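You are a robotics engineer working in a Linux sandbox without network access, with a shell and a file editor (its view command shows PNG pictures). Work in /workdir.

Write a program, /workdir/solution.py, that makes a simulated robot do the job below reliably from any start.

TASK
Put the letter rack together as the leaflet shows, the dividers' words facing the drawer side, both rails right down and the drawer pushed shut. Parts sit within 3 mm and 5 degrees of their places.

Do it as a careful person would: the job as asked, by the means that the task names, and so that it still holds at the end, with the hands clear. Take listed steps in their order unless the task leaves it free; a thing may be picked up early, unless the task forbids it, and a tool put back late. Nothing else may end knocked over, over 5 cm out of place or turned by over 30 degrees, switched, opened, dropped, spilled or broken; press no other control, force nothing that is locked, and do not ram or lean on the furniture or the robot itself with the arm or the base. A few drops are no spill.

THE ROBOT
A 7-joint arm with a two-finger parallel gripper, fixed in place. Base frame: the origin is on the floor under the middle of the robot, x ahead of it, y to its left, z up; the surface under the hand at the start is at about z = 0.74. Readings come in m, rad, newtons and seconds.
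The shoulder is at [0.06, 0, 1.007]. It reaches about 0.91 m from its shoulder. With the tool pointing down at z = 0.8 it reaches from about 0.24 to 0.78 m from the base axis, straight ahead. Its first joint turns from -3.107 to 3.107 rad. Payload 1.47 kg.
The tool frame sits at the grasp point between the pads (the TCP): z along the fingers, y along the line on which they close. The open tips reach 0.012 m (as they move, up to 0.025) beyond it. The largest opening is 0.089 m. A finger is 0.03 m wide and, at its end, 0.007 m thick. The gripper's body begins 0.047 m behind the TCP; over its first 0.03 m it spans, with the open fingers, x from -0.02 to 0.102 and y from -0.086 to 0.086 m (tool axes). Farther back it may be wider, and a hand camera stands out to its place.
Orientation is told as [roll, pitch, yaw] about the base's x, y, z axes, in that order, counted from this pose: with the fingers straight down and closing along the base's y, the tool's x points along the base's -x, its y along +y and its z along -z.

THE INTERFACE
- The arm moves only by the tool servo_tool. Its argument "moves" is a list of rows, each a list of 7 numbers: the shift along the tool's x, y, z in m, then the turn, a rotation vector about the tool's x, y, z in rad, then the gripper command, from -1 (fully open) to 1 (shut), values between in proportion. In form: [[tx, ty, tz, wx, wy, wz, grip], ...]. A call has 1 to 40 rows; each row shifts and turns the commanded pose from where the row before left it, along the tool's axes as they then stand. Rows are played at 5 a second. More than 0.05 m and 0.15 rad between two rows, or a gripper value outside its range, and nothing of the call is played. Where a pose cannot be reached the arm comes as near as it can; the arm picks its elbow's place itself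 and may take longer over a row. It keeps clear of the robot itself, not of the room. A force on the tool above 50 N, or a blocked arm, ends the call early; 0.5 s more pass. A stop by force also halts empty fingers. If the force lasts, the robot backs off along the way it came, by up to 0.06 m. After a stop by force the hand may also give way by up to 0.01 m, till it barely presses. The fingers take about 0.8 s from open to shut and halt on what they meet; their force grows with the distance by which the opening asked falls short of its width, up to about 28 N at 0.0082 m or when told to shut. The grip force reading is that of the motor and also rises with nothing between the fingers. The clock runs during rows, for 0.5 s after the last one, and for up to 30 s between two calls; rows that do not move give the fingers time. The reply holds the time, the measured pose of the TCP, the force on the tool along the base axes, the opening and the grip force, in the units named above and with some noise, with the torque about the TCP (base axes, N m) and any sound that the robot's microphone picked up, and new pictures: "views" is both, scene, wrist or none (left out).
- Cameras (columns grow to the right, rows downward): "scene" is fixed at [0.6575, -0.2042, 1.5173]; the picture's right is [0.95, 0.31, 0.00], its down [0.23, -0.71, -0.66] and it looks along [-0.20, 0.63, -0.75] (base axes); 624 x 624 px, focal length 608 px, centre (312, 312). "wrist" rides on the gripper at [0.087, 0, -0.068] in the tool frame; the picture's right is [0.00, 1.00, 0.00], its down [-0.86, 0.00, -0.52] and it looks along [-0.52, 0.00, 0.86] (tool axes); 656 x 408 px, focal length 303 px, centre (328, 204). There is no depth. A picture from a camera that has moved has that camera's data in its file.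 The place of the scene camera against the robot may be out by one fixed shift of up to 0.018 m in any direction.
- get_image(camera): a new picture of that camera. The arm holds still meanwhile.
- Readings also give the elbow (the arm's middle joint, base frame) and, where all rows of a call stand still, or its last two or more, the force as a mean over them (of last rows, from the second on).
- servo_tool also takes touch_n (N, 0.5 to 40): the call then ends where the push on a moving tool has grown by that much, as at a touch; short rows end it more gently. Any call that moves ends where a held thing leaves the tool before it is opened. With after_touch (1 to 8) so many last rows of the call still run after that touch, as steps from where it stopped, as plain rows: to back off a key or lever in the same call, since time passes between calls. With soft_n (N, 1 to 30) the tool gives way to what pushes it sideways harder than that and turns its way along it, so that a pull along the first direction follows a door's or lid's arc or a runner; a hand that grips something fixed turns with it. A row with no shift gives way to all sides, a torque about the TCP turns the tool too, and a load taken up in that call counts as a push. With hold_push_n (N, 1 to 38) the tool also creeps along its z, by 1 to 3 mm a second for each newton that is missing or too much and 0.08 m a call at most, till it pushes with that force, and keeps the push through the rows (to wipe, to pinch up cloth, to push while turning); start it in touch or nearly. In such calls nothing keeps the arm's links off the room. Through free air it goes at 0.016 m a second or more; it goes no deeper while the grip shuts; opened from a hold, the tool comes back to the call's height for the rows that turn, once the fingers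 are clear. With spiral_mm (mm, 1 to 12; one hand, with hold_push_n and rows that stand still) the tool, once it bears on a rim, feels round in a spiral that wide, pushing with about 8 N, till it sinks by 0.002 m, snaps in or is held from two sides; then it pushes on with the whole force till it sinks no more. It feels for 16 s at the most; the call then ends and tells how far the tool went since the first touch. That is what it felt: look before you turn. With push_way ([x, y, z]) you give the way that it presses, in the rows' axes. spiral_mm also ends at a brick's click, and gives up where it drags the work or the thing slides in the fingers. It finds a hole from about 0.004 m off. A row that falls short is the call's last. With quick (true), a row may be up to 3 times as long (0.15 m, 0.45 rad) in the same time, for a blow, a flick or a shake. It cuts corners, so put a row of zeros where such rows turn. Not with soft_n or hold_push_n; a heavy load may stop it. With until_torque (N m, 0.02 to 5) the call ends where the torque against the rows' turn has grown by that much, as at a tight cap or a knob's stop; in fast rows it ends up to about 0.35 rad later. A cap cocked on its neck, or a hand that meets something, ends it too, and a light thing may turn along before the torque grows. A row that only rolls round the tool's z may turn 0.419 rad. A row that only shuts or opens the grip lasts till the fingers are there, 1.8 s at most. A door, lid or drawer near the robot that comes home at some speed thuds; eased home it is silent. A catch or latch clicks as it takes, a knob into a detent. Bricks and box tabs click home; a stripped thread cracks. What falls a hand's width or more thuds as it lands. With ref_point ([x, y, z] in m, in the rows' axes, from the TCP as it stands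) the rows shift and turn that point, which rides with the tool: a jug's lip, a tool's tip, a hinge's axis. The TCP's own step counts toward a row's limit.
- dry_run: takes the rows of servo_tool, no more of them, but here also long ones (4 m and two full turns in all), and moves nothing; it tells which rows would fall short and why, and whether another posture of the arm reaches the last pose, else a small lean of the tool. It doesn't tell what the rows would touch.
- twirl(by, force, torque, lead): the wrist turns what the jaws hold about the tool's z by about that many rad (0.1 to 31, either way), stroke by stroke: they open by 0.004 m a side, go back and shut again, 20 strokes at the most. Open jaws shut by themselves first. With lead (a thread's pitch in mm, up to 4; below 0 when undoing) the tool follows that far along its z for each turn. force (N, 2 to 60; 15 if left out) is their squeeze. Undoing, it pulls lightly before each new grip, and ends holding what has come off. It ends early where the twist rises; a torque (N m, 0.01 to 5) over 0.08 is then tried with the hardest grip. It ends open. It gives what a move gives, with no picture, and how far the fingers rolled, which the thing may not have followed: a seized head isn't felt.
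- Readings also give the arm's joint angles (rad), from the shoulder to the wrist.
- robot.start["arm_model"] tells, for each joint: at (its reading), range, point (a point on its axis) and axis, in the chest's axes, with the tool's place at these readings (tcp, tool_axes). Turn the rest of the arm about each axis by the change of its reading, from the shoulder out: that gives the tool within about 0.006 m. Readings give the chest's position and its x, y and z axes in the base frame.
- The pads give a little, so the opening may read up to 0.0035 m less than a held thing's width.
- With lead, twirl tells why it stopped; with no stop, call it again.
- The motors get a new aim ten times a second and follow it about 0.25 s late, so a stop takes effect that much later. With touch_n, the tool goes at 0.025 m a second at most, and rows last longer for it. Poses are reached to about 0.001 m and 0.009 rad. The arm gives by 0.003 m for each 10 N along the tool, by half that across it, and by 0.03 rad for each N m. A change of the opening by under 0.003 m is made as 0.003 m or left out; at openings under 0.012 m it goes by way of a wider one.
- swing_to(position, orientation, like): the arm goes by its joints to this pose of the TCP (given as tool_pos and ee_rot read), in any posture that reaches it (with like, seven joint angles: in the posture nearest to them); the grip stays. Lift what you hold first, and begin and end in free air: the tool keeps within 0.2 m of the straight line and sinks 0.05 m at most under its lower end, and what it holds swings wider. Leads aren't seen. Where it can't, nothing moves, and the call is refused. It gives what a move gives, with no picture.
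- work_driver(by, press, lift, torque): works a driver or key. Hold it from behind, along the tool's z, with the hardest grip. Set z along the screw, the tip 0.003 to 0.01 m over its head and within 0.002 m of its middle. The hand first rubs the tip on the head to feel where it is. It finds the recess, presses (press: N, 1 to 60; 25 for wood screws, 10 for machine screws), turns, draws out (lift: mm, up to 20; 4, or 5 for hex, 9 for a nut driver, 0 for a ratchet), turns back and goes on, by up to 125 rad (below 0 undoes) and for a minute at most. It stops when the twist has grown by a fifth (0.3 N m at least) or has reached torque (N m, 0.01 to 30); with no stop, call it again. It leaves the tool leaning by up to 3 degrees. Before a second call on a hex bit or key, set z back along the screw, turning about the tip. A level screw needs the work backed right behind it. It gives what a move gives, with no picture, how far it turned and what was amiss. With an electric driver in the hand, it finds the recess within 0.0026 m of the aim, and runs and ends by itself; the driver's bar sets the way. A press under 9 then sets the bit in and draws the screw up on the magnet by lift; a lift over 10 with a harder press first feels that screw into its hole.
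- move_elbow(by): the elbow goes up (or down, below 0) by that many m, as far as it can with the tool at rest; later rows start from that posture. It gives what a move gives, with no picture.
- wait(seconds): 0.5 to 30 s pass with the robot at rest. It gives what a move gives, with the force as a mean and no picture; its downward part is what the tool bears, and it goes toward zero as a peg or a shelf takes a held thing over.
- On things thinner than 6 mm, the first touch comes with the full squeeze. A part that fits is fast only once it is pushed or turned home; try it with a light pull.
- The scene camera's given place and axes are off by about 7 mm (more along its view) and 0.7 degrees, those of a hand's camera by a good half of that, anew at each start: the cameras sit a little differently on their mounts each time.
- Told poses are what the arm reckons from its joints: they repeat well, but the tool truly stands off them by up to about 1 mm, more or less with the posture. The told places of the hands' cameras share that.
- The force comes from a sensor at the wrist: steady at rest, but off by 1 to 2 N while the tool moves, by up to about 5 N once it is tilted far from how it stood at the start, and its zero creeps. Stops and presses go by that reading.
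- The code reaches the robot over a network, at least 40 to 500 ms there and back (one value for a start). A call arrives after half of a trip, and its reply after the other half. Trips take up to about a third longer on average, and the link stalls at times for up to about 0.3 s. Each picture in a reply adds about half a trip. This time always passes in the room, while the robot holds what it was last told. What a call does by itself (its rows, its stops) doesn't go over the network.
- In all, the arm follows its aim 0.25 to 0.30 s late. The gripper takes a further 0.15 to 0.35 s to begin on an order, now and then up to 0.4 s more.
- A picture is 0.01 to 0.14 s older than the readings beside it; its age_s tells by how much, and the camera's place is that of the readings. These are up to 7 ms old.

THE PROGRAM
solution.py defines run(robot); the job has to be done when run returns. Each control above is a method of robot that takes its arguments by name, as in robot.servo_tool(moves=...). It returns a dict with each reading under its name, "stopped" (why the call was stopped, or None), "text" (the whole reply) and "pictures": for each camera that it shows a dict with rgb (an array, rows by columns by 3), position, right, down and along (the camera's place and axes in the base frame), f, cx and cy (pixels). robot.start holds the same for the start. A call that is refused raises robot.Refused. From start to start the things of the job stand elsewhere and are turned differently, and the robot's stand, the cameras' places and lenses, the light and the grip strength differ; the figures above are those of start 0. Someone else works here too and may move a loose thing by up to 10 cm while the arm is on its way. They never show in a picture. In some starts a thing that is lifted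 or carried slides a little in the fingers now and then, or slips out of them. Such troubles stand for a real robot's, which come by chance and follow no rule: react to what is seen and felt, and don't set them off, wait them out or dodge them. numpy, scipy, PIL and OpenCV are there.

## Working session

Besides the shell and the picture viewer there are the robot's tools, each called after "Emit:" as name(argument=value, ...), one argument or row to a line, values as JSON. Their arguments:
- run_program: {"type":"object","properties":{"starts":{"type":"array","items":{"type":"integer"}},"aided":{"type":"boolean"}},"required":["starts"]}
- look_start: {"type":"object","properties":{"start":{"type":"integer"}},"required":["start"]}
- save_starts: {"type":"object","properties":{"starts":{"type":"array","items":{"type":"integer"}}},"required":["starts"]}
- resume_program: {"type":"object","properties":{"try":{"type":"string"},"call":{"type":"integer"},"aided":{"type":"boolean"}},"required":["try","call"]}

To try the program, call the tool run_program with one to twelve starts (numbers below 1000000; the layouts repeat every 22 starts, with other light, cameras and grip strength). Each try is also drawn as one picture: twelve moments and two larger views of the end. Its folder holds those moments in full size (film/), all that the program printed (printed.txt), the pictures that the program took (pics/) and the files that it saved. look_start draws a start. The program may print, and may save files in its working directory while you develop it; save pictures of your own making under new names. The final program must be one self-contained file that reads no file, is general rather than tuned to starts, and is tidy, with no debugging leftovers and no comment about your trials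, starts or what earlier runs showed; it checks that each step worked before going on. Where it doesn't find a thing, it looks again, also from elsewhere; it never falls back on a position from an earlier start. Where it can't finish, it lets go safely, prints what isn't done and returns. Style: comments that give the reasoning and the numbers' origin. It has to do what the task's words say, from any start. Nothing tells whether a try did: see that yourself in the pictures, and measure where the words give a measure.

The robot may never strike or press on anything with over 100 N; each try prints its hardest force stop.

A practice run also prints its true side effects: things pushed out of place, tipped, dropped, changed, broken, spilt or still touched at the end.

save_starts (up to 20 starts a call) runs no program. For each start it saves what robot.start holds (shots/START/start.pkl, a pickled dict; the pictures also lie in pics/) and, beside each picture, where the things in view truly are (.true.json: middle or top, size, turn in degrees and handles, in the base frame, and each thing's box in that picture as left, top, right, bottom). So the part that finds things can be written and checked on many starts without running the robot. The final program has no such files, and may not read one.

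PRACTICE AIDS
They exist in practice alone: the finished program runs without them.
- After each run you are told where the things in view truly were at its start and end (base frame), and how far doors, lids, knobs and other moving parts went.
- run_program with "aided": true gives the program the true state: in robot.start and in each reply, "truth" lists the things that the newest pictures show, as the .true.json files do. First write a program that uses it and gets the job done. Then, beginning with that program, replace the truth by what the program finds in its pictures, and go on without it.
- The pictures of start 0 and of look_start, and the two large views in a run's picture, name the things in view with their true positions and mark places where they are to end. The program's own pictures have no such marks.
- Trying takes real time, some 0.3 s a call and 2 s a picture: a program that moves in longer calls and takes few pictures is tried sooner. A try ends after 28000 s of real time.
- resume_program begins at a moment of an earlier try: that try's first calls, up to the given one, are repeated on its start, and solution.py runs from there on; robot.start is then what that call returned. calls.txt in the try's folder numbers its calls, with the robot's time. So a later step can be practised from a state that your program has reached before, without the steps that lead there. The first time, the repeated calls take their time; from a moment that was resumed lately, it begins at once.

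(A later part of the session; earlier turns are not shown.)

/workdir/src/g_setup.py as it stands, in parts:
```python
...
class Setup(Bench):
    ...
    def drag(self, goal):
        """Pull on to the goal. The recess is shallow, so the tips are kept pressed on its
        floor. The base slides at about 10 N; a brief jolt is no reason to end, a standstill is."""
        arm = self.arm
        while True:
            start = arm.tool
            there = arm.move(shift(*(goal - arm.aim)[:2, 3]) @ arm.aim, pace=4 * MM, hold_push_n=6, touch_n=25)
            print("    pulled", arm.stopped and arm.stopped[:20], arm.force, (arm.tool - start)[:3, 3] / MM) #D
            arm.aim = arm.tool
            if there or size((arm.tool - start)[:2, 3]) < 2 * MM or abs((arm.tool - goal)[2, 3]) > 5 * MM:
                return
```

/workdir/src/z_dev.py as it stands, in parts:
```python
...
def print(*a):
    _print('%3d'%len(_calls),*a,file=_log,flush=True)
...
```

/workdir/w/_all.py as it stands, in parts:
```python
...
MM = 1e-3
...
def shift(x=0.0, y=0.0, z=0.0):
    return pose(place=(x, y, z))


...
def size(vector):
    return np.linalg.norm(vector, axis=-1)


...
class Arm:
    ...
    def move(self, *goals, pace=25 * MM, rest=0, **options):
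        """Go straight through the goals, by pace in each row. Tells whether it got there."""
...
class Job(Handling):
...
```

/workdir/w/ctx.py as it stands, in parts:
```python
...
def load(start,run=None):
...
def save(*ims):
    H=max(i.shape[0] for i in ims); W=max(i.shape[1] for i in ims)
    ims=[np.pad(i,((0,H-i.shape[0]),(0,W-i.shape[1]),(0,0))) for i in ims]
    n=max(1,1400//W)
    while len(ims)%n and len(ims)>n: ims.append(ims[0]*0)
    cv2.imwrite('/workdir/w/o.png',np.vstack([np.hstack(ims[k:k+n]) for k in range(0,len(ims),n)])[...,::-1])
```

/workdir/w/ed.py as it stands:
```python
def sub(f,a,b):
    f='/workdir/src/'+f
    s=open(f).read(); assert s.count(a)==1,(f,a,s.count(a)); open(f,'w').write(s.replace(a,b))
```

```bash
cd /workdir && grep 'pulled\|pin\|against\|Mishap' runs/022_*/dev.txt | cut -c10-140
```

```text
start29/dev.txt: 18   pin True 0.406093235397198
start29/dev.txt: 21     pulled None [ 0.1  0.5 -0.5] [ -85.3 -152.3   -0.2] 1.106093235397232
start29/dev.txt: 25   against the guess [-56.83  -73.018   0.013  -0.005   0.058 -38.354]
start29/dev.txt: 30   pin True 0.4520191961675524
start29/dev.txt: 33     pulled None [ 0.2  0.8 -0.2] [ -84.1 -147.2    0.3] 1.7520191961676312
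start29/dev.txt: 37   against the guess [-63.364 -69.283   0.172  -0.019  -0.016 -36.716]
start29/dev.txt: 42   pin True 0.0999840271740382
start29/dev.txt: 44     pulled None [0.3 0.7 0.2] [ -75.7 -131.1    0.4] 1.499984027174106
start29/dev.txt: 48   against the guess [-56.837 -59.903  -0.008  -0.002  -0.001 -31.225]
start29/dev.txt: 53   pin True 0.12635697373253318
start29/dev.txt: 55     pulled None [ 0.1  0.6 -0.5] [ -64.3 -115.9   -0.3] 0.9263569737325561
start29/dev.txt: 59   against the guess [-47.092 -51.422  -0.212   0.008  -0.017 -25.637]
start29/dev.txt: 64   pin True 0.14260122163123334
start29/dev.txt: 66     pulled None [ 0.1  0.6 -0.3] [ -66.3 -115.    -0.1] 1.0426012216312452
start29/dev.txt: 70   against the guess [-55.855 -50.631  -0.154   0.004   0.017 -25.449]
start29/dev.txt: 75   pin True 0.27210820542244996
start29/dev.txt: 78     pulled None [ 0.2  0.3 -0.2] [ -44.9 -168.6    0.3] 1.6721082054225178
start29/dev.txt: 82   against the guess [-71.348 -67.364  -0.052   0.001   0.019 -35.309]
start29/dev.txt: 87   pin True 0.18270571260337043
start29/dev.txt: 89     pulled None [ 0.  -0.3 -0.3] [ -39.1 -146.7    0.1] 1.4827057126033383
start29/dev.txt: 93   against the guess [-64.168 -59.368  -0.004   0.037   0.008 -30.708]
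start29/dev.txt: 98   pin True 0.13080425443123822
start29/dev.txt:100     pulled None [3.5 4.2 8.8] [-47.1 -46.9   5.9] 7.0308042544312555
start29/dev.txt:104   against the guess [-35.813 -21.633  -0.043  -0.024  -0.044  -7.949]
start32/dev.txt: 18   pin True 0.4979794221934286
start32/dev.txt: 20     pulled None [ 0.1 -0.1  0. ] [ -77.1 -130.7   -0.4] 1.6979794221934075
start32/dev.txt: 24   against the guess [-49.801 -64.372   0.171  -0.014  -0.032 -33.021]
start32/dev.txt: 29   pin True 0.23869315143276726
start32/dev.txt: 31     pulled None [-0.1  0.   0.1] [ -66.7 -114.6    0.1] 1.538693151432735
start32/dev.txt: 35   against the guess [-42.469 -55.46   -0.04   -0.008  -0.021 -27.818]
start32/dev.txt: 40   pin True 0.09650878323241852
start32/dev.txt: 42     pulled None [ 0.  -0.1  0. ] [ -28.2 -109.2   -1. ] 0.6965087832323524
start32/dev.txt: 46   against the guess [-11.308 -46.398  -0.044   0.045   0.023 -23.183]
start32/dev.txt: 51   pin True 0.2941897110658731
start32/dev.txt: 53     pulled None [ 0.1 -0.2  0. ] [ -29.2 -110.2   -0.2] 1.094189711065896
start32/dev.txt: 57   against the guess [-18.941 -39.452   0.056  -0.008  -0.007 -19.469]
start32/dev.txt: 62   pin True 0.21922759322023921
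start32/dev.txt: 64     pulled None [0.1 0.  0.1] [-53.8 -98.3  -0.4] 0.9192275932202731
start32/dev.txt: 68   against the guess [-47.861 -42.746  -0.072   0.01   -0.034 -20.182]
start32/dev.txt: 73   pin True 0.13967793185243327
start32/dev.txt: 75     pulled stopped in row 7: th [ 0.2 -0.2  0. ] [ -4.8 -17.9   0.8] 2.139677931852435
start32/dev.txt: 76     pulled None [-0.1  0.   0. ] [ -29.4 -109.    -0.9] 1.2396779318524231
start32/dev.txt: 80   against the guess [-38.62  -42.946  -0.121   0.013   0.022 -20.211]
start32/dev.txt: 85   pin True 0.5885613670094658
start32/dev.txt: 88     pulled None [ 0.3 -0.1  0.1] [ -44.5 -164.3   -0.4] 1.2885613670094997
start32/dev.txt: 92   against the guess [-93.483 -55.611   0.449   0.011   0.026 -28.555]
start32/dev.txt: 97   pin True 0.8954468172053254
start32/dev.txt: 99     pulled stopped in row 20: t [-0.4 -0.1  1.1] [-14.7 -60.4   5.8] 7.895446817205332
start32/dev.txt:103   against the guess [-7.461 -2.503 -0.581  0.046 -0.008  1.066]
start34/dev.txt: 18   pin True 0.7530900161664134
start34/dev.txt: 20     pulled None [-0.1  0.2 -0.1] [-131.   -75.9   -0.1] 1.6530900161664253
start34/dev.txt: 24   against the guess [-31.027 -71.249   0.025  -0.057  -0.016 -35.135]
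start34/dev.txt: 29   pin True 0.7882301360271349
start34/dev.txt: 32     pulled None [0.1 0.1 0.1] [-146.1  -86.5    0.1] 1.9882301360271137
start34/dev.txt: 36   against the guess [-50.047 -76.484  -0.216   0.046   0.014 -38.895]
start34/dev.txt: 41   pin True 0.8768548142459309
start34/dev.txt: 43     pulled None [ 0.1  0.2 -0.1] [-108.2  -29.9   -0.1] 1.8768548142459318
start34/dev.txt: 47   against the guess [-38.474 -44.917   0.022   0.003  -0.015 -22.095]
start34/dev.txt: 52   pin True 0.8113950717407725
start34/dev.txt: 54     pulled None [0.  0.2 0.1] [-131.   -77.6   -0.3] 1.6113950717407954
start34/dev.txt: 58   against the guess [-48.584 -66.403  -0.139   0.      0.012 -33.45 ]
start34/dev.txt: 63   pin True 0.936886632642242
start34/dev.txt: 65     pulled None [0.1 0.2 0.2] [-114.2  -68.2    0. ] 2.036886632642232
start34/dev.txt: 69   against the guess [-39.695 -57.195  -0.192  -0.006   0.023 -28.326]
start34/dev.txt: 74   pin True 1.233822299963605
start34/dev.txt: 76     pulled None [0.  0.1 0.1] [-108.7 -108.7   -0.2] 2.033822299963628
start34/dev.txt: 80   against the guess [-37.345 -71.431   0.277  -0.004   0.014 -35.645]
start34/dev.txt: 85   pin True 1.0282940177421818
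start34/dev.txt: 88     pulled None [0.1 0.  0.1] [-119.4 -119.5    0. ] 2.0282940177421827
start34/dev.txt: 92   against the guess [-56.199 -75.231  -0.026   0.004  -0.029 -39.093]
start34/dev.txt: 97   pin True 0.9437484041714406
start34/dev.txt:100     pulled None [0.  0.2 0. ] [ -86.  -149.5   -0.2] 1.4437484041714965
start34/dev.txt:104   against the guess [-29.439 -82.112  -0.183   0.006   0.045 -40.864]
start37/dev.txt: 18   pin True 1.599675101195852
start37/dev.txt: 20     pulled None [ 0.   0.  -0.1] [ -28.6 -108.2   -0.3] 2.099675101195908
start37/dev.txt: 24   against the guess [-83.453 -19.057   0.166  -0.029  -0.043  -0.081]
start37/dev.txt: 29   pin True 1.2269794768879905
start37/dev.txt: 31     pulled stopped in row 12: t [ 0.3  0.2 -0.1] [ -9.7 -28.8   6.2] 8.226979476887996
start37/dev.txt: 35   against the guess [-4.057  1.433 -0.176 -0.01   0.035  1.562]
start37/dev.txt: 40   pin True 1.3589670503031392
start37/dev.txt: 42     pulled None [ 0.2  0.4 -0.3] [-23.4 -88.4  -0.2] 2.158967050303162
start37/dev.txt: 46   against the guess [-64.325 -13.557   0.064   0.002  -0.011   0.717]
start37/dev.txt: 51   pin True 1.2359521840488163
start37/dev.txt: 53     pulled None [0.3 0.2 0.1] [-18.4 -69.9  -0.3] 2.0359521840488393
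start37/dev.txt: 57   against the guess [-45.267  -9.504  -0.238  -0.012   0.015   0.949]
start37/dev.txt: 62   pin True 1.3800824926676336
start37/dev.txt: 64     pulled None [3.3 3.1 7.1] [-34.1 -33.5   5.6] 8.28008249266765
start37/dev.txt: 68   against the guess [-21.025   1.39    0.185   0.023  -0.019   3.121]
start37/dev.txt: 73   pin True 1.3438334823095976
start37/dev.txt: 75     pulled None [-1.1  9.4  5.8] [  0.1 -44.    4.6] 7.043833482309636
start37/dev.txt: 79   against the guess [-0.365  2.553 -0.051 -0.001  0.029  1.691]
```

```bash
cd /workdir && cat > w/drill.py <<'E'
_n=int(os.getcwd().split('start')[-1])//22
_pace,_hold={1:(2,6),2:(4,3),3:(4,12)}[_n]
def _drag(self, goal):
    arm=self.arm
    while True:
        start=arm.tool
        there=arm.move(shift(*(goal-arm.aim)[:2,3])@arm.aim,pace=_pace*MM,hold_push_n=_hold,touch_n=25)
        print("    pulled",_pace,_hold,arm.stopped and arm.stopped[:20],arm.force,(arm.tool-start)[:3,3]/MM,(arm.tool-goal)[2,3]/MM)
        arm.aim=arm.tool
        if there or size((arm.tool-start)[:2,3])<2*MM or abs((arm.tool-goal)[2,3])>5*MM: return
Job.drag=_drag
def _stop(s,*p): s.finished=True
Job.fetch=Job.shift_tray=_stop
E
```

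```text
(no output)
```

Emit:
run_program(
  starts=[34,29,32,56,51,54,78,73,76],
)

```text
start 34: the program ran to its end; ended at 176 s after 47 calls; force stops 0; side effects: none; picture: runs/023_start34/film.png
truly, at the start (base frame, m): letter rack base middle [0.537, 0.468, 0.761], turned 99.0 degrees; red divider middle [0.255, 0.621, 0.784], turned -52.0 degrees; yellow divider middle [0.211, 0.587, 0.794], turned -52.0 degrees; green divider middle [0.341, 0.689, 0.804], turned -52.0 degrees; blue divider middle [0.298, 0.655, 0.814], turned -52.0 degrees; notched rail middle [0.654, 0.294, 0.766], turned 31.0 degrees; notched rail middle [0.68, 0.252, 0.766], turned 31.0 degrees; pen cup middle [0.791, 0.232, 0.783], turned -59.0 degrees; stamp drawer middle [0.685, 0.167, 0.759], turned -59.0 degrees; fittings tray middle [0.703, 0.242, 0.749], turned -59.0 degrees
truly, at the end (base frame, m): letter rack base middle [0.402, 0.295, 0.761], turned -149.0 degrees; red divider middle [0.255, 0.621, 0.784], turned -52.0 degrees; yellow divider middle [0.211, 0.587, 0.794], turned -52.0 degrees; green divider middle [0.341, 0.689, 0.804], turned -52.0 degrees; blue divider middle [0.298, 0.655, 0.814], turned -52.0 degrees; notched rail middle [0.654, 0.294, 0.766], turned 31.0 degrees; notched rail middle [0.68, 0.252, 0.766], turned 31.0 degrees; pen cup middle [0.791, 0.232, 0.783], turned -59.0 degrees; stamp drawer middle [0.685, 0.167, 0.759], turned -59.0 degrees; divider tray middle [0.286, 0.646, 0.749], turned -52.0 degrees; fittings tray middle [0.703, 0.242, 0.749], turned -59.0 degrees

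start 29: the program ran to its end; ended at 136 s after 37 calls; force stops 0; side effects: none; picture: runs/023_start29/film.png
truly, at the start (base frame, m): letter rack base middle [0.595, 0.402, 0.761], turned 133.0 degrees; red divider middle [0.35, 0.534, 0.784], turned -42.0 degrees; yellow divider middle [0.313, 0.493, 0.794], turned -42.0 degrees; green divider middle [0.424, 0.616, 0.804], turned -42.0 degrees; blue divider middle [0.387, 0.575, 0.814], turned -42.0 degrees; notched rail middle [0.71, 0.219, 0.766], turned 47.0 degrees; notched rail middle [0.746, 0.185, 0.766], turned 47.0 degrees; pen cup middle [0.859, 0.196, 0.783], turned -43.0 degrees; stamp drawer middle [0.774, 0.105, 0.759], turned -43.0 degrees; divider tray middle [0.377, 0.564, 0.749], turned -42.0 degrees
truly, at the end (base frame, m): letter rack base middle [0.481, 0.22, 0.761], turned -150.0 degrees; red divider middle [0.35, 0.534, 0.784], turned -42.0 degrees; yellow divider middle [0.313, 0.493, 0.794], turned -42.0 degrees; green divider middle [0.424, 0.616, 0.804], turned -42.0 degrees; blue divider middle [0.387, 0.575, 0.814], turned -42.0 degrees; notched rail middle [0.71, 0.219, 0.766], turned 47.0 degrees; notched rail middle [0.746, 0.185, 0.766], turned 47.0 degrees; pen cup middle [0.859, 0.196, 0.783], turned -43.0 degrees; stamp drawer middle [0.774, 0.105, 0.759], turned -43.0 degrees; fittings tray middle [0.771, 0.182, 0.749], turned -43.0 degrees

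start 32: the program ran to its end; ended at 130 s after 38 calls; force stops 0; side effects: none; picture: runs/023_start32/film.png
truly, at the start (base frame, m): letter rack base middle [0.559, 0.403, 0.761], turned 137.0 degrees; red divider middle [0.326, 0.562, 0.784], turned -41.0 degrees; yellow divider middle [0.289, 0.52, 0.794], turned -41.0 degrees; green divider middle [0.398, 0.645, 0.804], turned -41.0 degrees; blue divider middle [0.362, 0.603, 0.814], turned -41.0 degrees; notched rail middle [0.684, 0.233, 0.766], turned 57.0 degrees; notched rail middle [0.726, 0.206, 0.766], turned 57.0 degrees; pen cup middle [0.835, 0.237, 0.783], turned -33.0 degrees; stamp drawer middle [0.768, 0.132, 0.759], turned -33.0 degrees
truly, at the end (base frame, m): letter rack base middle [0.491, 0.254, 0.761], turned -149.0 degrees; red divider middle [0.326, 0.562, 0.784], turned -41.0 degrees; green divider middle [0.398, 0.645, 0.804], turned -41.0 degrees; blue divider middle [0.362, 0.603, 0.814], turned -41.0 degrees; notched rail middle [0.684, 0.233, 0.766], turned 57.0 degrees; notched rail middle [0.726, 0.206, 0.766], turned 57.0 degrees; pen cup middle [0.835, 0.237, 0.783], turned -33.0 degrees; stamp drawer middle [0.768, 0.132, 0.759], turned -33.0 degrees; fittings tray middle [0.751, 0.208, 0.749], turned -33.0 degrees

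start 56: the program ran to its end; ended at 143 s after 45 calls; force stops 0; side effects: none; picture: runs/023_start56/film.png
truly, at the start (base frame, m): letter rack base middle [0.537, 0.468, 0.761], turned 99.0 degrees; red divider middle [0.254, 0.621, 0.784], turned -52.0 degrees; yellow divider middle [0.211, 0.587, 0.794], turned -52.0 degrees; green divider middle [0.341, 0.689, 0.804], turned -52.0 degrees; blue divider middle [0.298, 0.655, 0.814], turned -52.0 degrees; notched rail middle [0.654, 0.295, 0.766], turned 31.0 degrees; notched rail middle [0.68, 0.252, 0.766], turned 31.0 degrees; pen cup middle [0.791, 0.232, 0.783], turned -59.0 degrees; stamp drawer middle [0.685, 0.167, 0.759], turned -59.0 degrees; divider tray middle [0.286, 0.646, 0.749], turned -52.0 degrees
truly, at the end (base frame, m): letter rack base middle [0.409, 0.307, 0.761], turned -150.0 degrees; red divider middle [0.254, 0.621, 0.784], turned -52.0 degrees; yellow divider middle [0.211, 0.587, 0.794], turned -52.0 degrees; green divider middle [0.341, 0.689, 0.804], turned -52.0 degrees; blue divider middle [0.298, 0.655, 0.814], turned -52.0 degrees; notched rail middle [0.654, 0.295, 0.766], turned 31.0 degrees; notched rail middle [0.68, 0.252, 0.766], turned 31.0 degrees; pen cup middle [0.791, 0.232, 0.783], turned -59.0 degrees; stamp drawer middle [0.685, 0.167, 0.759], turned -59.0 degrees; fittings tray middle [0.703, 0.243, 0.749], turned -59.0 degrees

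start 51: the program ran to its end; ended at 118 s after 35 calls; force stops 0; side effects: none; picture: runs/023_start51/film.png
truly, at the start (base frame, m): letter rack base middle [0.595, 0.402, 0.761], turned 133.0 degrees; red divider middle [0.35, 0.534, 0.784], turned -42.0 degrees; yellow divider middle [0.313, 0.493, 0.794], turned -42.0 degrees; green divider middle [0.424, 0.616, 0.804], turned -42.0 degrees; blue divider middle [0.387, 0.575, 0.814], turned -42.0 degrees; notched rail middle [0.71, 0.219, 0.766], turned 47.0 degrees; notched rail middle [0.746, 0.185, 0.766], turned 47.0 degrees; pen cup middle [0.859, 0.196, 0.783], turned -43.0 degrees; stamp drawer middle [0.774, 0.105, 0.759], turned -43.0 degrees
truly, at the end (base frame, m): letter rack base middle [0.511, 0.235, 0.761], turned -148.0 degrees; red divider middle [0.35, 0.534, 0.784], turned -42.0 degrees; yellow divider middle [0.313, 0.493, 0.794], turned -42.0 degrees; green divider middle [0.424, 0.616, 0.804], turned -42.0 degrees; blue divider middle [0.387, 0.575, 0.814], turned -42.0 degrees; notched rail middle [0.71, 0.219, 0.766], turned 47.0 degrees; notched rail middle [0.746, 0.185, 0.766], turned 47.0 degrees; pen cup middle [0.859, 0.196, 0.783], turned -43.0 degrees; stamp drawer middle [0.774, 0.105, 0.759], turned -43.0 degrees; fittings tray middle [0.771, 0.182, 0.749], turned -43.0 degrees; divider tray middle [0.377, 0.564, 0.749], turned -42.0 degrees; leaflet middle [0.778, 0.542, 0.873], turned -49.0 degrees

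start 54: the program ran to its end; ended at 133 s after 41 calls; force stops 0; side effects: none; picture: runs/023_start54/film.png
truly, at the start (base frame, m): letter rack base middle [0.559, 0.403, 0.761], turned 137.0 degrees; red divider middle [0.326, 0.562, 0.784], turned -41.0 degrees; yellow divider middle [0.289, 0.52, 0.794], turned -41.0 degrees; green divider middle [0.398, 0.645, 0.804], turned -41.0 degrees; blue divider middle [0.362, 0.603, 0.814], turned -41.0 degrees; notched rail middle [0.684, 0.233, 0.766], turned 57.0 degrees; notched rail middle [0.726, 0.206, 0.766], turned 57.0 degrees; pen cup middle [0.835, 0.237, 0.783], turned -33.0 degrees; stamp drawer middle [0.768, 0.132, 0.759], turned -33.0 degrees; divider tray middle [0.352, 0.592, 0.749], turned -41.0 degrees
truly, at the end (base frame, m): letter rack base middle [0.485, 0.252, 0.761], turned -150.0 degrees; red divider middle [0.326, 0.562, 0.784], turned -41.0 degrees; yellow divider middle [0.289, 0.52, 0.794], turned -41.0 degrees; notched rail middle [0.684, 0.233, 0.766], turned 57.0 degrees; notched rail middle [0.726, 0.206, 0.766], turned 57.0 degrees; pen cup middle [0.835, 0.237, 0.783], turned -33.0 degrees; stamp drawer middle [0.768, 0.132, 0.759], turned -33.0 degrees; fittings tray middle [0.751, 0.208, 0.749], turned -33.0 degrees; divider tray middle [0.352, 0.592, 0.749], turned -41.0 degrees

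start 78: the program ran to its end; ended at 206 s after 67 calls; force stops 0; side effects: none; picture: runs/023_start78/film.png
truly, at the start (base frame, m): letter rack base middle [0.537, 0.468, 0.761], turned 99.0 degrees; red divider middle [0.255, 0.621, 0.784], turned -52.0 degrees; yellow divider middle [0.211, 0.587, 0.794], turned -52.0 degrees; green divider middle [0.341, 0.689, 0.804], turned -52.0 degrees; blue divider middle [0.298, 0.655, 0.814], turned -52.0 degrees; notched rail middle [0.654, 0.294, 0.766], turned 31.0 degrees; notched rail middle [0.68, 0.252, 0.766], turned 31.0 degrees; pen cup middle [0.791, 0.232, 0.783], turned -59.0 degrees; stamp drawer middle [0.685, 0.167, 0.759], turned -59.0 degrees; fittings tray middle [0.703, 0.242, 0.749], turned -59.0 degrees; divider tray middle [0.286, 0.646, 0.749], turned -52.0 degrees
truly, at the end (base frame, m): letter rack base middle [0.416, 0.317, 0.761], turned -159.0 degrees; red divider middle [0.255, 0.621, 0.784], turned -52.0 degrees; yellow divider middle [0.211, 0.587, 0.794], turned -52.0 degrees; green divider middle [0.341, 0.689, 0.804], turned -52.0 degrees; blue divider middle [0.298, 0.655, 0.814], turned -52.0 degrees; notched rail middle [0.654, 0.294, 0.766], turned 31.0 degrees; notched rail middle [0.68, 0.252, 0.766], turned 31.0 degrees; pen cup middle [0.791, 0.232, 0.783], turned -59.0 degrees; stamp drawer middle [0.685, 0.167, 0.759], turned -59.0 degrees; fittings tray middle [0.703, 0.242, 0.749], turned -59.0 degrees; divider tray middle [0.286, 0.646, 0.749], turned -52.0 degrees

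start 73: the program ran to its end; ended at 159 s after 56 calls; force stops 1, the hardest at 50 N; side effects: none; picture: runs/023_start73/film.png
truly, at the start (base frame, m): letter rack base middle [0.595, 0.402, 0.761], turned 133.0 degrees; red divider middle [0.35, 0.534, 0.784], turned -42.0 degrees; yellow divider middle [0.313, 0.493, 0.794], turned -42.0 degrees; green divider middle [0.424, 0.616, 0.804], turned -42.0 degrees; blue divider middle [0.387, 0.575, 0.814], turned -42.0 degrees; notched rail middle [0.71, 0.219, 0.766], turned 47.0 degrees; notched rail middle [0.746, 0.185, 0.766], turned 47.0 degrees; pen cup middle [0.859, 0.196, 0.783], turned -43.0 degrees; stamp drawer middle [0.774, 0.105, 0.759], turned -43.0 degrees; fittings tray middle [0.771, 0.182, 0.749], turned -43.0 degrees
truly, at the end (base frame, m): letter rack base middle [0.53, 0.257, 0.761], turned -150.0 degrees; red divider middle [0.35, 0.534, 0.784], turned -42.0 degrees; yellow divider middle [0.313, 0.493, 0.794], turned -42.0 degrees; green divider middle [0.424, 0.616, 0.804], turned -42.0 degrees; blue divider middle [0.387, 0.575, 0.814], turned -42.0 degrees; notched rail middle [0.71, 0.219, 0.766], turned 47.0 degrees; notched rail middle [0.746, 0.185, 0.766], turned 47.0 degrees; pen cup middle [0.859, 0.196, 0.783], turned -43.0 degrees; stamp drawer middle [0.774, 0.105, 0.759], turned -43.0 degrees; fittings tray middle [0.771, 0.182, 0.749], turned -43.0 degrees; leaflet middle [0.778, 0.542, 0.873], turned -49.0 degrees

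start 76: the program ran to its end; ended at 149 s after 60 calls; force stops 1, the hardest at 52 N; side effects: none; picture: runs/023_start76/film.png
truly, at the start (base frame, m): letter rack base middle [0.559, 0.403, 0.761], turned 137.0 degrees; red divider middle [0.326, 0.562, 0.784], turned -41.0 degrees; yellow divider middle [0.289, 0.52, 0.794], turned -41.0 degrees; green divider middle [0.398, 0.645, 0.804], turned -41.0 degrees; blue divider middle [0.362, 0.603, 0.814], turned -41.0 degrees; notched rail middle [0.684, 0.233, 0.766], turned 57.0 degrees; notched rail middle [0.726, 0.206, 0.766], turned 57.0 degrees; pen cup middle [0.835, 0.237, 0.783], turned -33.0 degrees; stamp drawer middle [0.768, 0.132, 0.759], turned -33.0 degrees
truly, at the end (base frame, m): letter rack base middle [0.489, 0.256, 0.761], turned -148.0 degrees; red divider middle [0.326, 0.562, 0.784], turned -41.0 degrees; yellow divider middle [0.289, 0.52, 0.794], turned -41.0 degrees; green divider middle [0.398, 0.645, 0.804], turned -41.0 degrees; blue divider middle [0.362, 0.603, 0.814], turned -41.0 degrees; notched rail middle [0.684, 0.233, 0.766], turned 57.0 degrees; notched rail middle [0.726, 0.206, 0.766], turned 57.0 degrees; pen cup middle [0.835, 0.237, 0.783], turned -33.0 degrees; stamp drawer middle [0.768, 0.132, 0.759], turned -33.0 degrees; fittings tray middle [0.751, 0.208, 0.749], turned -33.0 degrees
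```

```bash
cd /workdir && grep 'pulled\|against\|Mishap' runs/023_*/dev.txt | cut -c10-130 | sed 's/dev.txt//; s/stopped in row/J/'
```

```text
start29/: 20     pulled 2 6 J 29: t [-0.2 -0.1  0. ] [ -65.4 -107.7    0. ] 0.37752017372416624
start29/: 21     pulled 2 6 None [4.8 6.  5.7] [-17.9 -37.8   0.1] 0.47752017372415523
start29/: 25   against the guess [-2.877  1.381  0.46  -0.007  0.007  0.652]
start29/: 33     pulled 2 6 None [2.5 9.8 5.5] [ -38.9 -160.1   -0.1] 0.03063087022148192
start29/: 37   against the guess [-2.004  5.327 -0.125 -0.004 -0.003  1.578]
start32/: 20     pulled 2 6 J 21: t [-0.1 -0.5  1.1] [-53.7 -96.3   0.1] 0.4130266070799804
start32/: 21     pulled 2 6 J 17: t [ 0.  -0.1 -0.1] [-10.4 -18.9   0.1] 0.5130266070800804
start32/: 22     pulled 2 6 None [6.9 5.7 5.3] [ -8.  -11.9  -0.1] 0.4130266070799804
start32/: 26   against the guess [-3.215  0.047  0.314  0.027  0.028  0.688]
start32/: 32     pulled 2 6 J 24: t [0.1 0.  0.1] [  1.6 -37.   -0.1] -0.06747706574383727
start32/: 34     pulled 2 6 None [1.3 9.8 7.2] [   6.3 -106.1    0.1] 0.032522934256151714
start32/: 38   against the guess [ 0.15   0.772  0.018 -0.02   0.005  2.196]
start34/: 20     pulled 2 6 None [8.7 2.2 7.7] [-124.4  -77.1    0.1] 1.0763891500037426
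start34/: 24   against the guess [ 4.506  1.03   0.231  0.043 -0.016 -0.759]
start34/: 32     pulled 2 6 None [6.3 5.4 8.2] [ -84.5 -142.5    0. ] 0.8034452701684014
start34/: 36   against the guess [-0.836 -1.272  0.009  0.067 -0.018  1.289]
start34/: 42     pulled 2 6 J 33: t [-0.6 -0.8  1.9] [ 14. -54.   0.] 0.743837563742189
start34/: 43     pulled 2 6 None [-4.3  6.   6.6] [ 24.2 -67.5   0. ] 0.743837563742189
start34/: 47   against the guess [ 2.957  0.091 -0.152  0.043  0.01   1.915]
start51/: 20     pulled 4 3 None [4.2 4.5 3.1] [ -84.1 -148.9    0.2] 1.2496239315323843
start51/: 24   against the guess [-1.965 -0.226  0.376 -0.014 -0.115  1.253]
start51/: 30     pulled 4 3 J 24: t [-0.3  0.3  0.2] [ -1.2 -83.5   0.2] 0.8055563156752488
start51/: 31     pulled 4 3 None [1.1 8.5 4.6] [  4.  -63.5  -0.2] 0.6055563156752708
start51/: 35   against the guess [1.891 0.839 0.083 0.02  0.004 1.065]
start54/: 26     pulled 4 3 J 33: t [-0.1 -1.3  2.4] [ -58.2 -100.     0.1] 1.5720532962728573
start54/: 27     pulled 4 3 None [4.6 6.1 2.3] [-15.5 -26.4   0.2] 1.7720532962728353
start54/: 31   against the guess [-3.212  0.624  0.07   0.033 -0.002  0.406]
start54/: 37     pulled 4 3 None [2.4 9.4 4.4] [   1.2 -145.3    0.1] 1.492237996624013
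start54/: 41   against the guess [ 0.6   -0.061  0.059  0.047 -0.002  2.058]
start56/: 19     pulled 4 3 J 37: t [-0.9  0.   1.1] [-116.4  -71.5    0. ] 1.3264447260732393
start56/: 20     pulled 4 3 None [7.3 0.3 2.5] [-7.7 -4.2  0. ] 1.3264447260732393
start56/: 24   against the guess [ 4.914 -1.488 -0.025 -0.022  0.064  0.187]
start56/: 30     pulled 4 3 None [7.2 4.  5.2] [-86.3 -91.9   0.3] 1.4511778097229255
start56/: 34   against the guess [ 3.686 -2.067 -0.29  -0.006  0.013  0.507]
start56/: 41     pulled 4 3 None [-3.   6.5  4.8] [  43.8 -163.5   -0.1] 1.5637256712940362
start56/: 45   against the guess [ 3.099  1.543  0.207 -0.042  0.026  1.34 ]
start73/: 19     pulled 4 12 J 10: t [-0.3 -0.9  1. ] [-14.5 -18.3   0.1] 1.8361975564358257
start73/: 20     pulled 4 12 J 11: t [ 0.1  0.  -0.1] [-14.  -19.9   0. ] 1.8361975564358257
start73/: 21     pulled 4 12 J 6: th [-0.3 -0.2  0.4] [-3.9 -6.2  0. ] 1.8361975564358257
start73/: 22     pulled 4 12 J 10: t [-0.3 -0.2 -0.5] [ -8.2 -13.6   0.2] 2.0361975564358037
start73/: 23     pulled 4 12 J 13: t [0.2 0.  0.2] [-12.7 -23.9   0.3] 2.3361975564358817
start73/: 24     pulled 4 12 J 7: th [-0.5 -0.3 -0.2] [-3.4 -6.5  0.4] 2.7361975564358376
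start73/: 25     pulled 4 12 J 9: th [-0.3 -0.5 -0.3] [ -5.5 -10.9   0.4] 3.1361975564357936
start73/: 26     pulled 4 12 J 9: th [-0.1 -0.4 -0.1] [-6.  -9.9 -0.4] 2.7361975564358376
start73/: 27     pulled 4 12 J 9: th [-0.3  0.1 -0.3] [ -4.1 -10.6   0.6] 3.3361975564358826
start73/: 28     pulled 4 12 J 6: th [-0.3 -0.1 -0.6] [-0.2 -2.5 -1.2] 2.1361975564359037
start73/: 29     pulled 4 12 J 8: th [-0.3  0.2 -0.1] [-2.5 -6.5 -0.4] 1.7361975564358367
start73/: 30     pulled 4 12 None [ 4.1 11.5 14.6] [-1.3 -4.9  0.2] 1.9361975564358147
start73/: 34   against the guess [-2.033 -2.02   0.138  0.028 -0.03   1.45 ]
start73/: 40     pulled 4 12 J 7: th [ 0.1 -0.1  0.1] [  1.4 -12.2   0.1] 1.6398669988187953
start73/: 41     pulled 4 12 J 8: th [ 0.3 -0.1 -0.1] [  1.1 -11.7  -0.1] 1.5398669988188063
start73/: 42     pulled 4 12 J 8: th [-0.2  0.   0.1] [  0.  -10.9   0.3] 1.8398669988187732
start73/: 43     pulled 4 12 J 8: th [ 0.1 -0.8  1.3] [  0.6 -10.4   0. ] 1.8398669988187732
start73/: 44     pulled 4 12 J 10: t [-0.1 -0.4 -0.1] [  1.8 -18.9   0.1] 1.9398669988188733
start73/: 45     pulled 4 12 J 7: th [ 0.   0.  -0.1] [ 0.3 -9.5  0.1] 2.0398669988188622
start73/: 46     pulled 4 12 J 6: th [-0.1 -0.5  0. ] [ 0.8 -6.  -0.1] 1.9398669988188733
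start73/: 47     pulled 4 12 J 7: th [-0.1 -0.3 -0.3] [-0.1 -6.2  0.1] 2.0398669988188622
start73/: 48     pulled 4 12 J 10: t [-0.1 -0.2  0.2] [  0.2 -19.7   0. ] 2.0398669988188622
start73/: 49     pulled 4 12 J 8: th [ 0.2 -0.3 -0.1] [ -1.4 -13.2  -0.3] 1.7398669988187843
start73/: 50     pulled 4 12 J 8: th [ 0.3  0.  -0.5] [  0.5 -12.5   0.5] 2.23986699881884
start73/: 51     pulled 4 12 J 3: th [-1.  -0.7  2.9] [ 1.3 -1.9  0. ] 2.23986699881884
start73/: 52     pulled 4 12 None [-2.9 13.3 15.5] [-0.3 -3.5  0.5] 2.739866998818785
start73/: 56   against the guess [-3.953 -0.807 -0.117 -0.016 -0.022  3.072]
start76/: 19     pulled 4 12 J 12: t [ 0.2 -0.1  0.1] [-17.  -22.9   0.4] 1.9940703650979108
start76/: 20     pulled 4 12 J 9: th [ 0.1 -0.5  1.2] [ -7.7 -13.4  -0.2] 1.7940703650978218
start76/: 21     pulled 4 12 J 7: th [0.4 0.  0. ] [-5.2 -7.   0.1] 1.8940703650978108
start76/: 22     pulled 4 12 J 9: th [0.4 0.2 0.2] [ -7.4 -13.2   0.1] 1.9940703650979108
start76/: 23     pulled 4 12 J 10: t [0.4 0.4 0.1] [ -8.2 -14.7   1. ] 2.9940703650978007
start76/: 24     pulled 4 12 J 11: t [-0.1  0.   0.1] [ -9.2 -18.3   0. ] 2.9940703650978007
start76/: 25     pulled 4 12 J 10: t [ 0.4 -0.3  0.1] [ -6.2 -12.2  -0.7] 2.2940703650978778
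start76/: 26     pulled 4 12 J 10: t [ 0.2  0.3 -0.2] [ -6.4 -12.8   0.5] 2.7940703650978227
start76/: 27     pulled 4 12 J 7: th [0.  0.3 0.6] [-0.1 -4.1 -0.4] 2.3940703650978667
start76/: 28     pulled 4 12 J 7: th [0.  0.1 0. ] [-1.5 -2.8 -0.1] 2.2940703650978778
start76/: 29     pulled 4 12 J 9: th [ 0.2  0.5 -0.2] [-2.4 -7.1  0.4] 2.6940703650978337
start76/: 30     pulled 4 12 J 7: th [0.4 0.3 0.3] [-1.6 -5.1 -0.7] 1.9940703650979108
start76/: 31     pulled 4 12 None [ 8.6 11.7 14.8] [-1.3 -2.  -0.2] 1.7940703650978218
start76/: 35   against the guess [ 0.15  -3.672  0.373 -0.003  0.031  1.642]
start76/: 41     pulled 4 12 J 9: th [ 0.2  0.  -0.2] [  1. -16.   0.] 1.267291302212925
start76/: 42     pulled 4 12 J 6: th [ 0.5 -0.1  0.6] [ 0.2 -5.8  0.1] 1.367291302212914
start76/: 43     pulled 4 12 J 8: th [ 0.4  0.1 -0.1] [  1.3 -13.3   0.1] 1.467291302212903
start76/: 44     pulled 4 12 J 6: th [ 0.  -0.2  0.6] [ 0.2 -6.   0.1] 1.567291302212892
start76/: 45     pulled 4 12 J 6: th [-0.2 -0.4  1.9] [ 1.3 -7.5 -0.1] 1.467291302212903
start76/: 46     pulled 4 12 J 8: th [-0.1  0.2  1.1] [ -0.5 -13.    0.1] 1.567291302212892
start76/: 47     pulled 4 12 J 11: t [ 0.5  0.1 -0.1] [  0.3 -24.8  -0.2] 1.367291302212914
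start76/: 48     pulled 4 12 J 8: th [0.5 0.  0.1] [  1.  -12.3   0.7] 2.067291302212948
start76/: 49     pulled 4 12 J 6: th [0.9 1.4 1.3] [ 0.4 -8.5  0. ] 2.067291302212948
start76/: 50     pulled 4 12 J 5: th [0.4 0.  0.1] [ 0.1 -2.1 -0.1] 1.967291302212959
start76/: 51     pulled 4 12 J 6: th [ 0.6 -0.3 -0.3] [ 0.8 -6.3  0. ] 1.967291302212959
start76/: 52     pulled 4 12 J 5: th [-0.1 -0.3  1.8] [ 0.9 -2.9  0. ] 1.967291302212959
start76/: 53     pulled 4 12 J 7: th [0.3 0.2 0.1] [ 0.3 -9.4  0.2] 2.167291302212937
start76/: 54     pulled 4 12 J 5: th [0.1 0.2 1.4] [-0.7 -2.5  0.4] 2.567291302212893
start76/: 55     pulled 4 12 J 5: th [0.3 0.  0.3] [ 0.2 -6.4 -0.2] 2.367291302212915
start76/: 56     pulled 4 12 None [-1.3 11.7 11.1] [-0.9 -2.5  0.2] 2.567291302212893
start76/: 60   against the guess [-7.304  0.253 -0.101 -0.021 -0.02   1.815]
start78/: 19     pulled 4 12 J 11: t [-0.3 -0.3  0.2] [-23.9  -8.9   0.2] 1.461348138979468
start78/: 20     pulled 4 12 J 10: t [-0.4  0.  -0.1] [-18.5  -6.6   0.1] 1.561348138979568
start78/: 21     pulled 4 12 J 11: t [ 0.1 -0.1 -0.3] [-19.1  -6.5   0.4] 1.961348138979524
start78/: 22     pulled 4 12 J 11: t [ 0.2 -0.3 -0.1] [-18.   -3.5  -0.1] 1.861348138979535
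start78/: 23     pulled 4 12 J 11: t [-0.5 -0.3 -0.2] [-14.4  -6.5   0. ] 1.861348138979535
start78/: 24     pulled 4 12 J 8: th [ 0.5 -0.5 -0.1] [-7.8 -0.9  0.5] 2.36134813897948
start78/: 25     pulled 4 12 J 7: th [ 0.6 -0.1  0. ] [-7.3 -1.6  0.2] 2.561348138979458
start78/: 26     pulled 4 12 None [12.7 -2.1 11.3] [-3.1 -0.5  0.1] 2.661348138979558
start78/: 30   against the guess [ 7.959 -3.706  0.088 -0.069  0.008  1.631]
start78/: 36     pulled 4 12 J 9: th [-0.4 -0.8  1.8] [ -8.7 -15.9  -0.1] 1.2103090854737042
start78/: 37     pulled 4 12 J 19: t [-0.1 -0.8  0.9] [-28.1 -48.2   0.2] 1.4103090854736822
start78/: 38     pulled 4 12 J 6: th [ 0.1 -0.2  0.4] [-3.4 -5.1  0.1] 1.5103090854737822
start78/: 39     pulled 4 12 J 16: t [-0.5 -1.6  2.8] [-19.3 -36.   -0.1] 1.4103090854736822
start78/: 40     pulled 4 12 J 8: th [-0.1 -0.5  0.2] [-3.2 -7.6  0.4] 1.8103090854737491
start78/: 41     pulled 4 12 None [ 2.5  8.1 13.3] [-4.  -9.   0.4] 2.210309085473705
start78/: 45   against the guess [-0.65   2.593 -0.204 -0.014 -0.04  -2.4  ]
start78/: 51     pulled 4 12 J 8: th [-0.3 -0.2  0.2] [ -0.8 -13.6   0.7] 1.9586573127432505
start78/: 52     pulled 4 12 J 9: th [-0.1 -1.   0.8] [ -1.8 -15.1  -0.5] 1.4586573127431945
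start78/: 53     pulled 4 12 J 9: th [-0.1 -0.1  0.1] [  0.8 -13.7   0. ] 1.4586573127431945
start78/: 54     pulled 4 12 J 12: t [-0.3 -0.3 -0.1] [  1.2 -27.1   0.3] 1.7586573127432725
start78/: 55     pulled 4 12 J 7: th [-0.2 -0.5 -0.1] [ 0.6 -7.9 -0.2] 1.5586573127431835
start78/: 56     pulled 4 12 J 10: t [ 0.2 -0.3  0. ] [  1.7 -16.6   0.1] 1.6586573127432835
start78/: 57     pulled 4 12 J 9: th [ 0.1 -0.5 -0.1] [  1.4 -13.5   0. ] 1.6586573127432835
start78/: 58     pulled 4 12 J 8: th [ 0.1 -0.5 -0.1] [  2.5 -11.6   0.1] 1.7586573127432725
start78/: 59     pulled 4 12 J 8: th [-0.3 -0.4  0.6] [ -1.  -11.3  -0.1] 1.6586573127432835
start78/: 60     pulled 4 12 J 8: th [-0.1 -0.2  0.2] [  0.5 -12.7   0.6] 2.2586573127432175
start78/: 61     pulled 4 12 J 7: th [ 0.2 -0.4 -0.1] [ 0.2 -7.7 -0.7] 1.5586573127431835
start78/: 62     pulled 4 12 J 5: th [-0.1 -0.4 -0.2] [ 0.1 -7.2  0.4] 1.9586573127432505
start78/: 63     pulled 4 12 None [-0.1 10.  11.3] [ 0.3 -2.4 -0.4] 1.5586573127431835
start78/: 67   against the guess [-4.628  1.487  0.293  0.032  0.091 -1.179]
```

```bash
cd /workdir && rm w/drill.py && cd w && python - <<'E'
from ed import sub
sub('g_setup.py','pace=4 * MM, hold_push_n=6, touch_n=25)','pace=2.5 * MM, hold_push_n=3, touch_n=25)')
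sub('g_setup.py','''        """Pull on to the goal. The recess is shallow, so the tips are kept pressed on its
        floor. The base slides at about 10 N; a brief jolt is no reason to end, a standstill is."""''','''        """Pull on to the goal. The recess is shallow, so the tips are kept on its floor, but
        lightly: the harder they press, the more the base judders. It slides at about 10 N;
        a brief jolt is no reason to end, a standstill is."""''')
E
cd ..
f(){ awk -v a=$2 -v b=$3 '$1>=a && $1<=b' runs/021_start$1/dev.txt | grep -v 'CHECK' | cut -c1-140; echo; }; f 27 24 46; f 28 226 237; f 31 200 216; f 35 132 150 | grep -v base; grep 'red div\|tray' runs/021_start35/dev.txt | head; f 36 13 38
```

```text
 26     measure yellow divider 0.78 (1: 0.78) [-0.337 -0.899 -0.853 -0.056  0.061 -0.068]
 29     measure yellow divider 0.82 (1: 0.82) [ 0.08   0.436 -0.087  0.144 -0.023  0.008]
 31   took yellow divider: opening 6.1 [0.11 0.01 0.24] [ 0.295 -0.605  0.412  0.25   0.14   0.028]
 32   tray shifted [-25.958 -71.464   0.   ] None [1.6 3.5 0.5] [0.24, -0.09, 0.11] 0.0061
 39     measure blue divider 0.73 (3: 0.47) [-1.478  3.404 -0.629 -0.249 -0.243  0.225]
 39     measure green divider 0.48 (31: 0.24) [ 2.204 -7.129 -0.246  0.987  0.093 -0.318]
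 39   LOSE green divider  [298.186 654.509   7.607]
 39     measure yellow divider 0.81 (1: 0.81) [ 1.002 -1.587 -0.029 -0.007 -0.156  0.068]
 39     measure red divider 0.78 (6: 0.46) [ 0.694 -3.39   0.005  0.373 -0.008  0.194]
 39 STEP find green divider t 120.0
 46   confirm green divider: [0.85 0.31 0.17 0.15] 0.98 0.87
 46   found green divider [-3.51  -4.808  0.572] 8.17903663403252 9.805413087704794
 46 STEP fetch blue divider t 140.9
 46   room 5.0 [ 1.254  0.642  0.882 -0.004  0.003  1.169]

227     measure pen cup 0.76 (7: 0.76) [-0.025 -0.036 -0.079 -0.022 -0.021  0.006]
227     sight 0.76 sag 0.0
227     measure base 0.71 (1: 0.71) [-0.309  0.093  0.292 -0.131 -0.04  -0.036]
234     left 1.2 push 3.8 slide [0. 0. 0.] [-0.9  -0.56  3.84]
235     left 1.2 push 1.1 slide (4, 0, 0) [2.29 4.19 1.11]
236     left 0.2 push 3.2 slide (4, 0, 0) [1.65 4.12 3.2 ]
237     left 0.2 push 8.6 slide (0, 4, 0) [-6.28  1.18  8.62]
237 Mishap: the pen cup does not find its way in

200     left 0.0 push -0.0 slide [0. 0. 0.] [ 0.01  0.32 -0.01]
202     left 8.8 push 2.3 slide [0. 0. 0.] [0.34 0.1  2.26]
203     left 8.8 push 3.0 slide (0, 2, 0) [-0.53  0.78  3.02]
204     left 8.8 push 2.5 slide (0, -2, 0) [ 0.53 -1.12  2.53]
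205     left 8.8 push 0.8 slide (0, 4, 0) [-0.24  0.66  0.82]
206     left 7.8 push 1.6 slide (0, 4, 0) [-0.56  0.46  1.57]
207     left 6.8 push 2.6 slide (0, 4, 0) [-0.47  0.74  2.61]
208     left 6.8 push -0.9 slide (0, -4, 0) [ 3.36 -5.22 -0.88]
209     left 5.8 push 0.3 slide (0, -4, 0) [ 2.34 -4.88  0.34]
210     left 4.8 push 1.7 slide (0, -4, 0) [ 1.7  -4.95  1.7 ]
211     left 3.8 push 4.3 slide (0, -4, 0) [ 0.46 -4.65  4.26]
212     left 3.8 push 3.6 slide (0, 6, 0) [-1.38  1.66  3.6 ]
213     left 3.8 push -0.8 slide (0, -6, 0) [ 2.9  -6.14 -0.78]
214     left 2.8 push -0.0 slide (0, -6, 0) [ 2.88 -6.54 -0.02]
215     left 1.8 push 1.4 slide (0, -6, 0) [ 2.27 -6.45  1.36]
216     left 0.8 push 2.8 slide (0, -6, 0) [ 1.56 -6.25  2.84]
216 Mishap: the second rail does not find its way in

132   at the end [-0.1    0.082  0.312  0.015  0.129  0.108] True [-1.46 -0.33  0.51]
133   in [-0.005 -0.346  0.108 -0.378  0.26  -0.011] 0.3014807616941173 False [-8.56  0.17  6.71]
136 STEP fetch red divider t 385.9
136   room 4.1 [ 0.411  0.587  0.822  0.002 -0.001 -2.066]
140     measure red divider 0.47 (31: 0.47) [ 0.248 -0.102  1.071  0.277  0.199  0.326]
140   LOSE red divider  [597.989 234.246   8.924]
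140 Mishap: the red divider is not where it was
143 STEP find red divider t 401.5
150   confirm red divider: [0.66 0.53 0.46 0.38] 0.83 0.79
150   found red divider [ 1.773 18.616 -1.644] 7.280690592286088 0.27843058283727196
150 STEP review t 417.0

 13   confirm fittings tray: [0.49 0.18 0.14] 0.65 0.76
 13   confirm red divider: [0.29 0.18] 0.43 0.68
 13 STEP place_tray t 35.6
 76 STEP shift_tray [-0.029 -0.011  0.   ] t 217.5
 85   tray shifted [-28.592 -10.649   0.   ] None [2.6 0.8 1.4] [0.07, -0.22, 0.09] 0.0061
 92     measure red divider 0.56 (31: 0.45) [ 1.592 -4.778  0.192 -1.067 -0.001 -0.543]
136 STEP fetch red divider t 385.9
140     measure red divider 0.47 (31: 0.47) [ 0.248 -0.102  1.071  0.277  0.199  0.326]
140   LOSE red divider  [597.989 234.246   8.924]
140 Mishap: the red divider is not where it was
 13   calibrate 0.95 [-2.9  3.4  5.1 -4.7  2.8  0.2  3. ] table 0.7393
 13   confirm fittings tray: [0.56 0.18 0.13] 0.67 0.84
 13   confirm blue divider: [0.35 0.13 0.12] 0.45 0.78
 13   confirm green divider: [0.76] 0.90 0.85
 13   confirm yellow divider: [0.43] 0.63 0.69
 13   confirm red divider: [0.36 0.31 0.22] 0.47 0.76
 13   confirm first rail: [0.62 0.49 0.19] 0.72 0.87
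 13   confirm second rail: [0.49 0.19 0.07] 0.57 0.86
 13   confirm drawer: [0.53 0.21 0.11] 0.63 0.84
 13   confirm pen cup: [0.61] 0.66 0.92
 13 STEP place_tray t 35.0
 13 STEP bring_base t 35.0
 13   pull 1: (-121-70j) cost 3 gone 140
 18   pin True 1.270174510863975
 19     pulled stopped in row 13: t [0.2 0.3 0.2] [-31.9 -19.1   0.1]
 20     pulled stopped in row 10: t [-0.4 -0.1  0.3] [-18.5 -12.1   0.4]
 21     pulled stopped in row 11: t [0.1 0.1 0.1] [-20.9 -13.2  -0.4]
 22     pulled None [ 7.6  4.9 12.7] [-52.7 -28.5   0.2]
 26   confirm base: [0.63 0.28] 0.74 0.86
 26   against the guess [-2.553  6.366  0.691 -0.068 -0.099 -1.114]
 26 STEP shift_tray [-0.062 -0.031  0.   ] t 82.8
 29     measure yellow divider 0.32 (31: 0.16) [ 3.643 -7.11  -0.101 -0.066  0.11  -0.474]
 29   LOSE yellow divider  [588.064 278.577   6.587]
 29 Mishap: the yellow divider is not where it was
 31 STEP find yellow divider t 92.6
 38   confirm yellow divider: [0.71 0.58 0.35 0.35] 0.84 0.85
 38   found yellow divider [-9.186 17.946  1.047] 7.634001915929223 0.3107181419655014
 38 STEP review t 107.3
```

```bash
cd /workdir && awk '$1>=218 && $1<=228' runs/021_start28/dev.txt | cut -c1-130; grep -h -B1 'sight.*sag [1-9]' runs/021_*/dev.txt | cut -c1-130; cd w; cat > q.py <<'E'
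from ctx import *
L,J,view,state=load('27','021')
ims=[]
for c in (26,36,39,41,44,46):
    try: ims.append(np.uint8(view(c).raw))
    except Exception as e: pass
print([n+1 for n,(a,k,r) in enumerate(L['calls'][:50]) if r.get('pictures')])
save(*ims)
E
python q.py
```

```text
218     measure pen cup 0.79 (1: 0.79) [-0.655 -1.08   0.675 -0.105  0.032  0.274]
220     measure pen cup 0.86 (1: 0.86) [-0.019  0.354  0.392 -0.054  0.005  0.235]
222   took pen cup: opening 46.8 [-0.14  0.22  0.58] [ 0.667 -0.044 -0.03  -0.048  0.433 -0.039]
223 STEP put_cup pen cup t 676.0
225     measure pen cup 0.74 (7: 0.74) [ 0.014  0.215 -0.155  0.442  0.07   0.003]
225     sight 0.74 sag 0.0
225     measure base 0.73 (1: 0.73) [ 0.542 -0.803  0.323 -0.112 -0.196  0.217]
227     measure pen cup 0.76 (7: 0.76) [-0.025 -0.036 -0.079 -0.022 -0.021  0.006]
227     sight 0.76 sag 0.0
227     measure base 0.71 (1: 0.71) [-0.309  0.093  0.292 -0.131 -0.04  -0.036]
191     measure drawer 0.71 (7: 0.71) [ 0.188 -0.262 -2.324 -0.806  0.039  0.084]
191     sight 0.43 sag 2.3
--
 88     measure green divider 0.82 (7: 0.59) [-0.304 -0.276 -5.664  0.056  0.917 -0.395]
 88     sight 0.60 sag 5.7
--
204     measure second rail 0.77 (7: 0.64) [-0.393  0.562 -9.344  0.066  0.765  0.231]
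204     sight 0.64 sag 9.3
--
269     measure drawer 0.72 (7: 0.72) [ 0.007 -0.098 -2.597 -2.239  0.128  0.001]
269     sight 0.38 sag 2.6
--
337     measure pen cup 0.92 (7: 0.39) [-0.681 -0.31  -3.892  0.103  0.047 -0.018]
337     sight 0.44 sag 3.9
--
 98     measure blue divider 0.94 (7: 0.77) [  1.225  -0.131 -10.216  -0.158  -1.128  -0.495]
 98     sight 0.80 sag 10.2
--
126     measure blue divider 0.81 (7: 0.81) [ 1.226 -0.072 -7.149 -0.036 -0.522 -0.069]
126     sight 0.69 sag 7.1
--
183     measure first rail 0.85 (7: 0.74) [ 0.     0.035 -8.363 -0.024  0.157  0.125]
183     sight 0.74 sag 8.4
[3, 5, 7, 9, 11, 13, 23, 26, 29, 37, 39, 42, 44, 46, 49]
```

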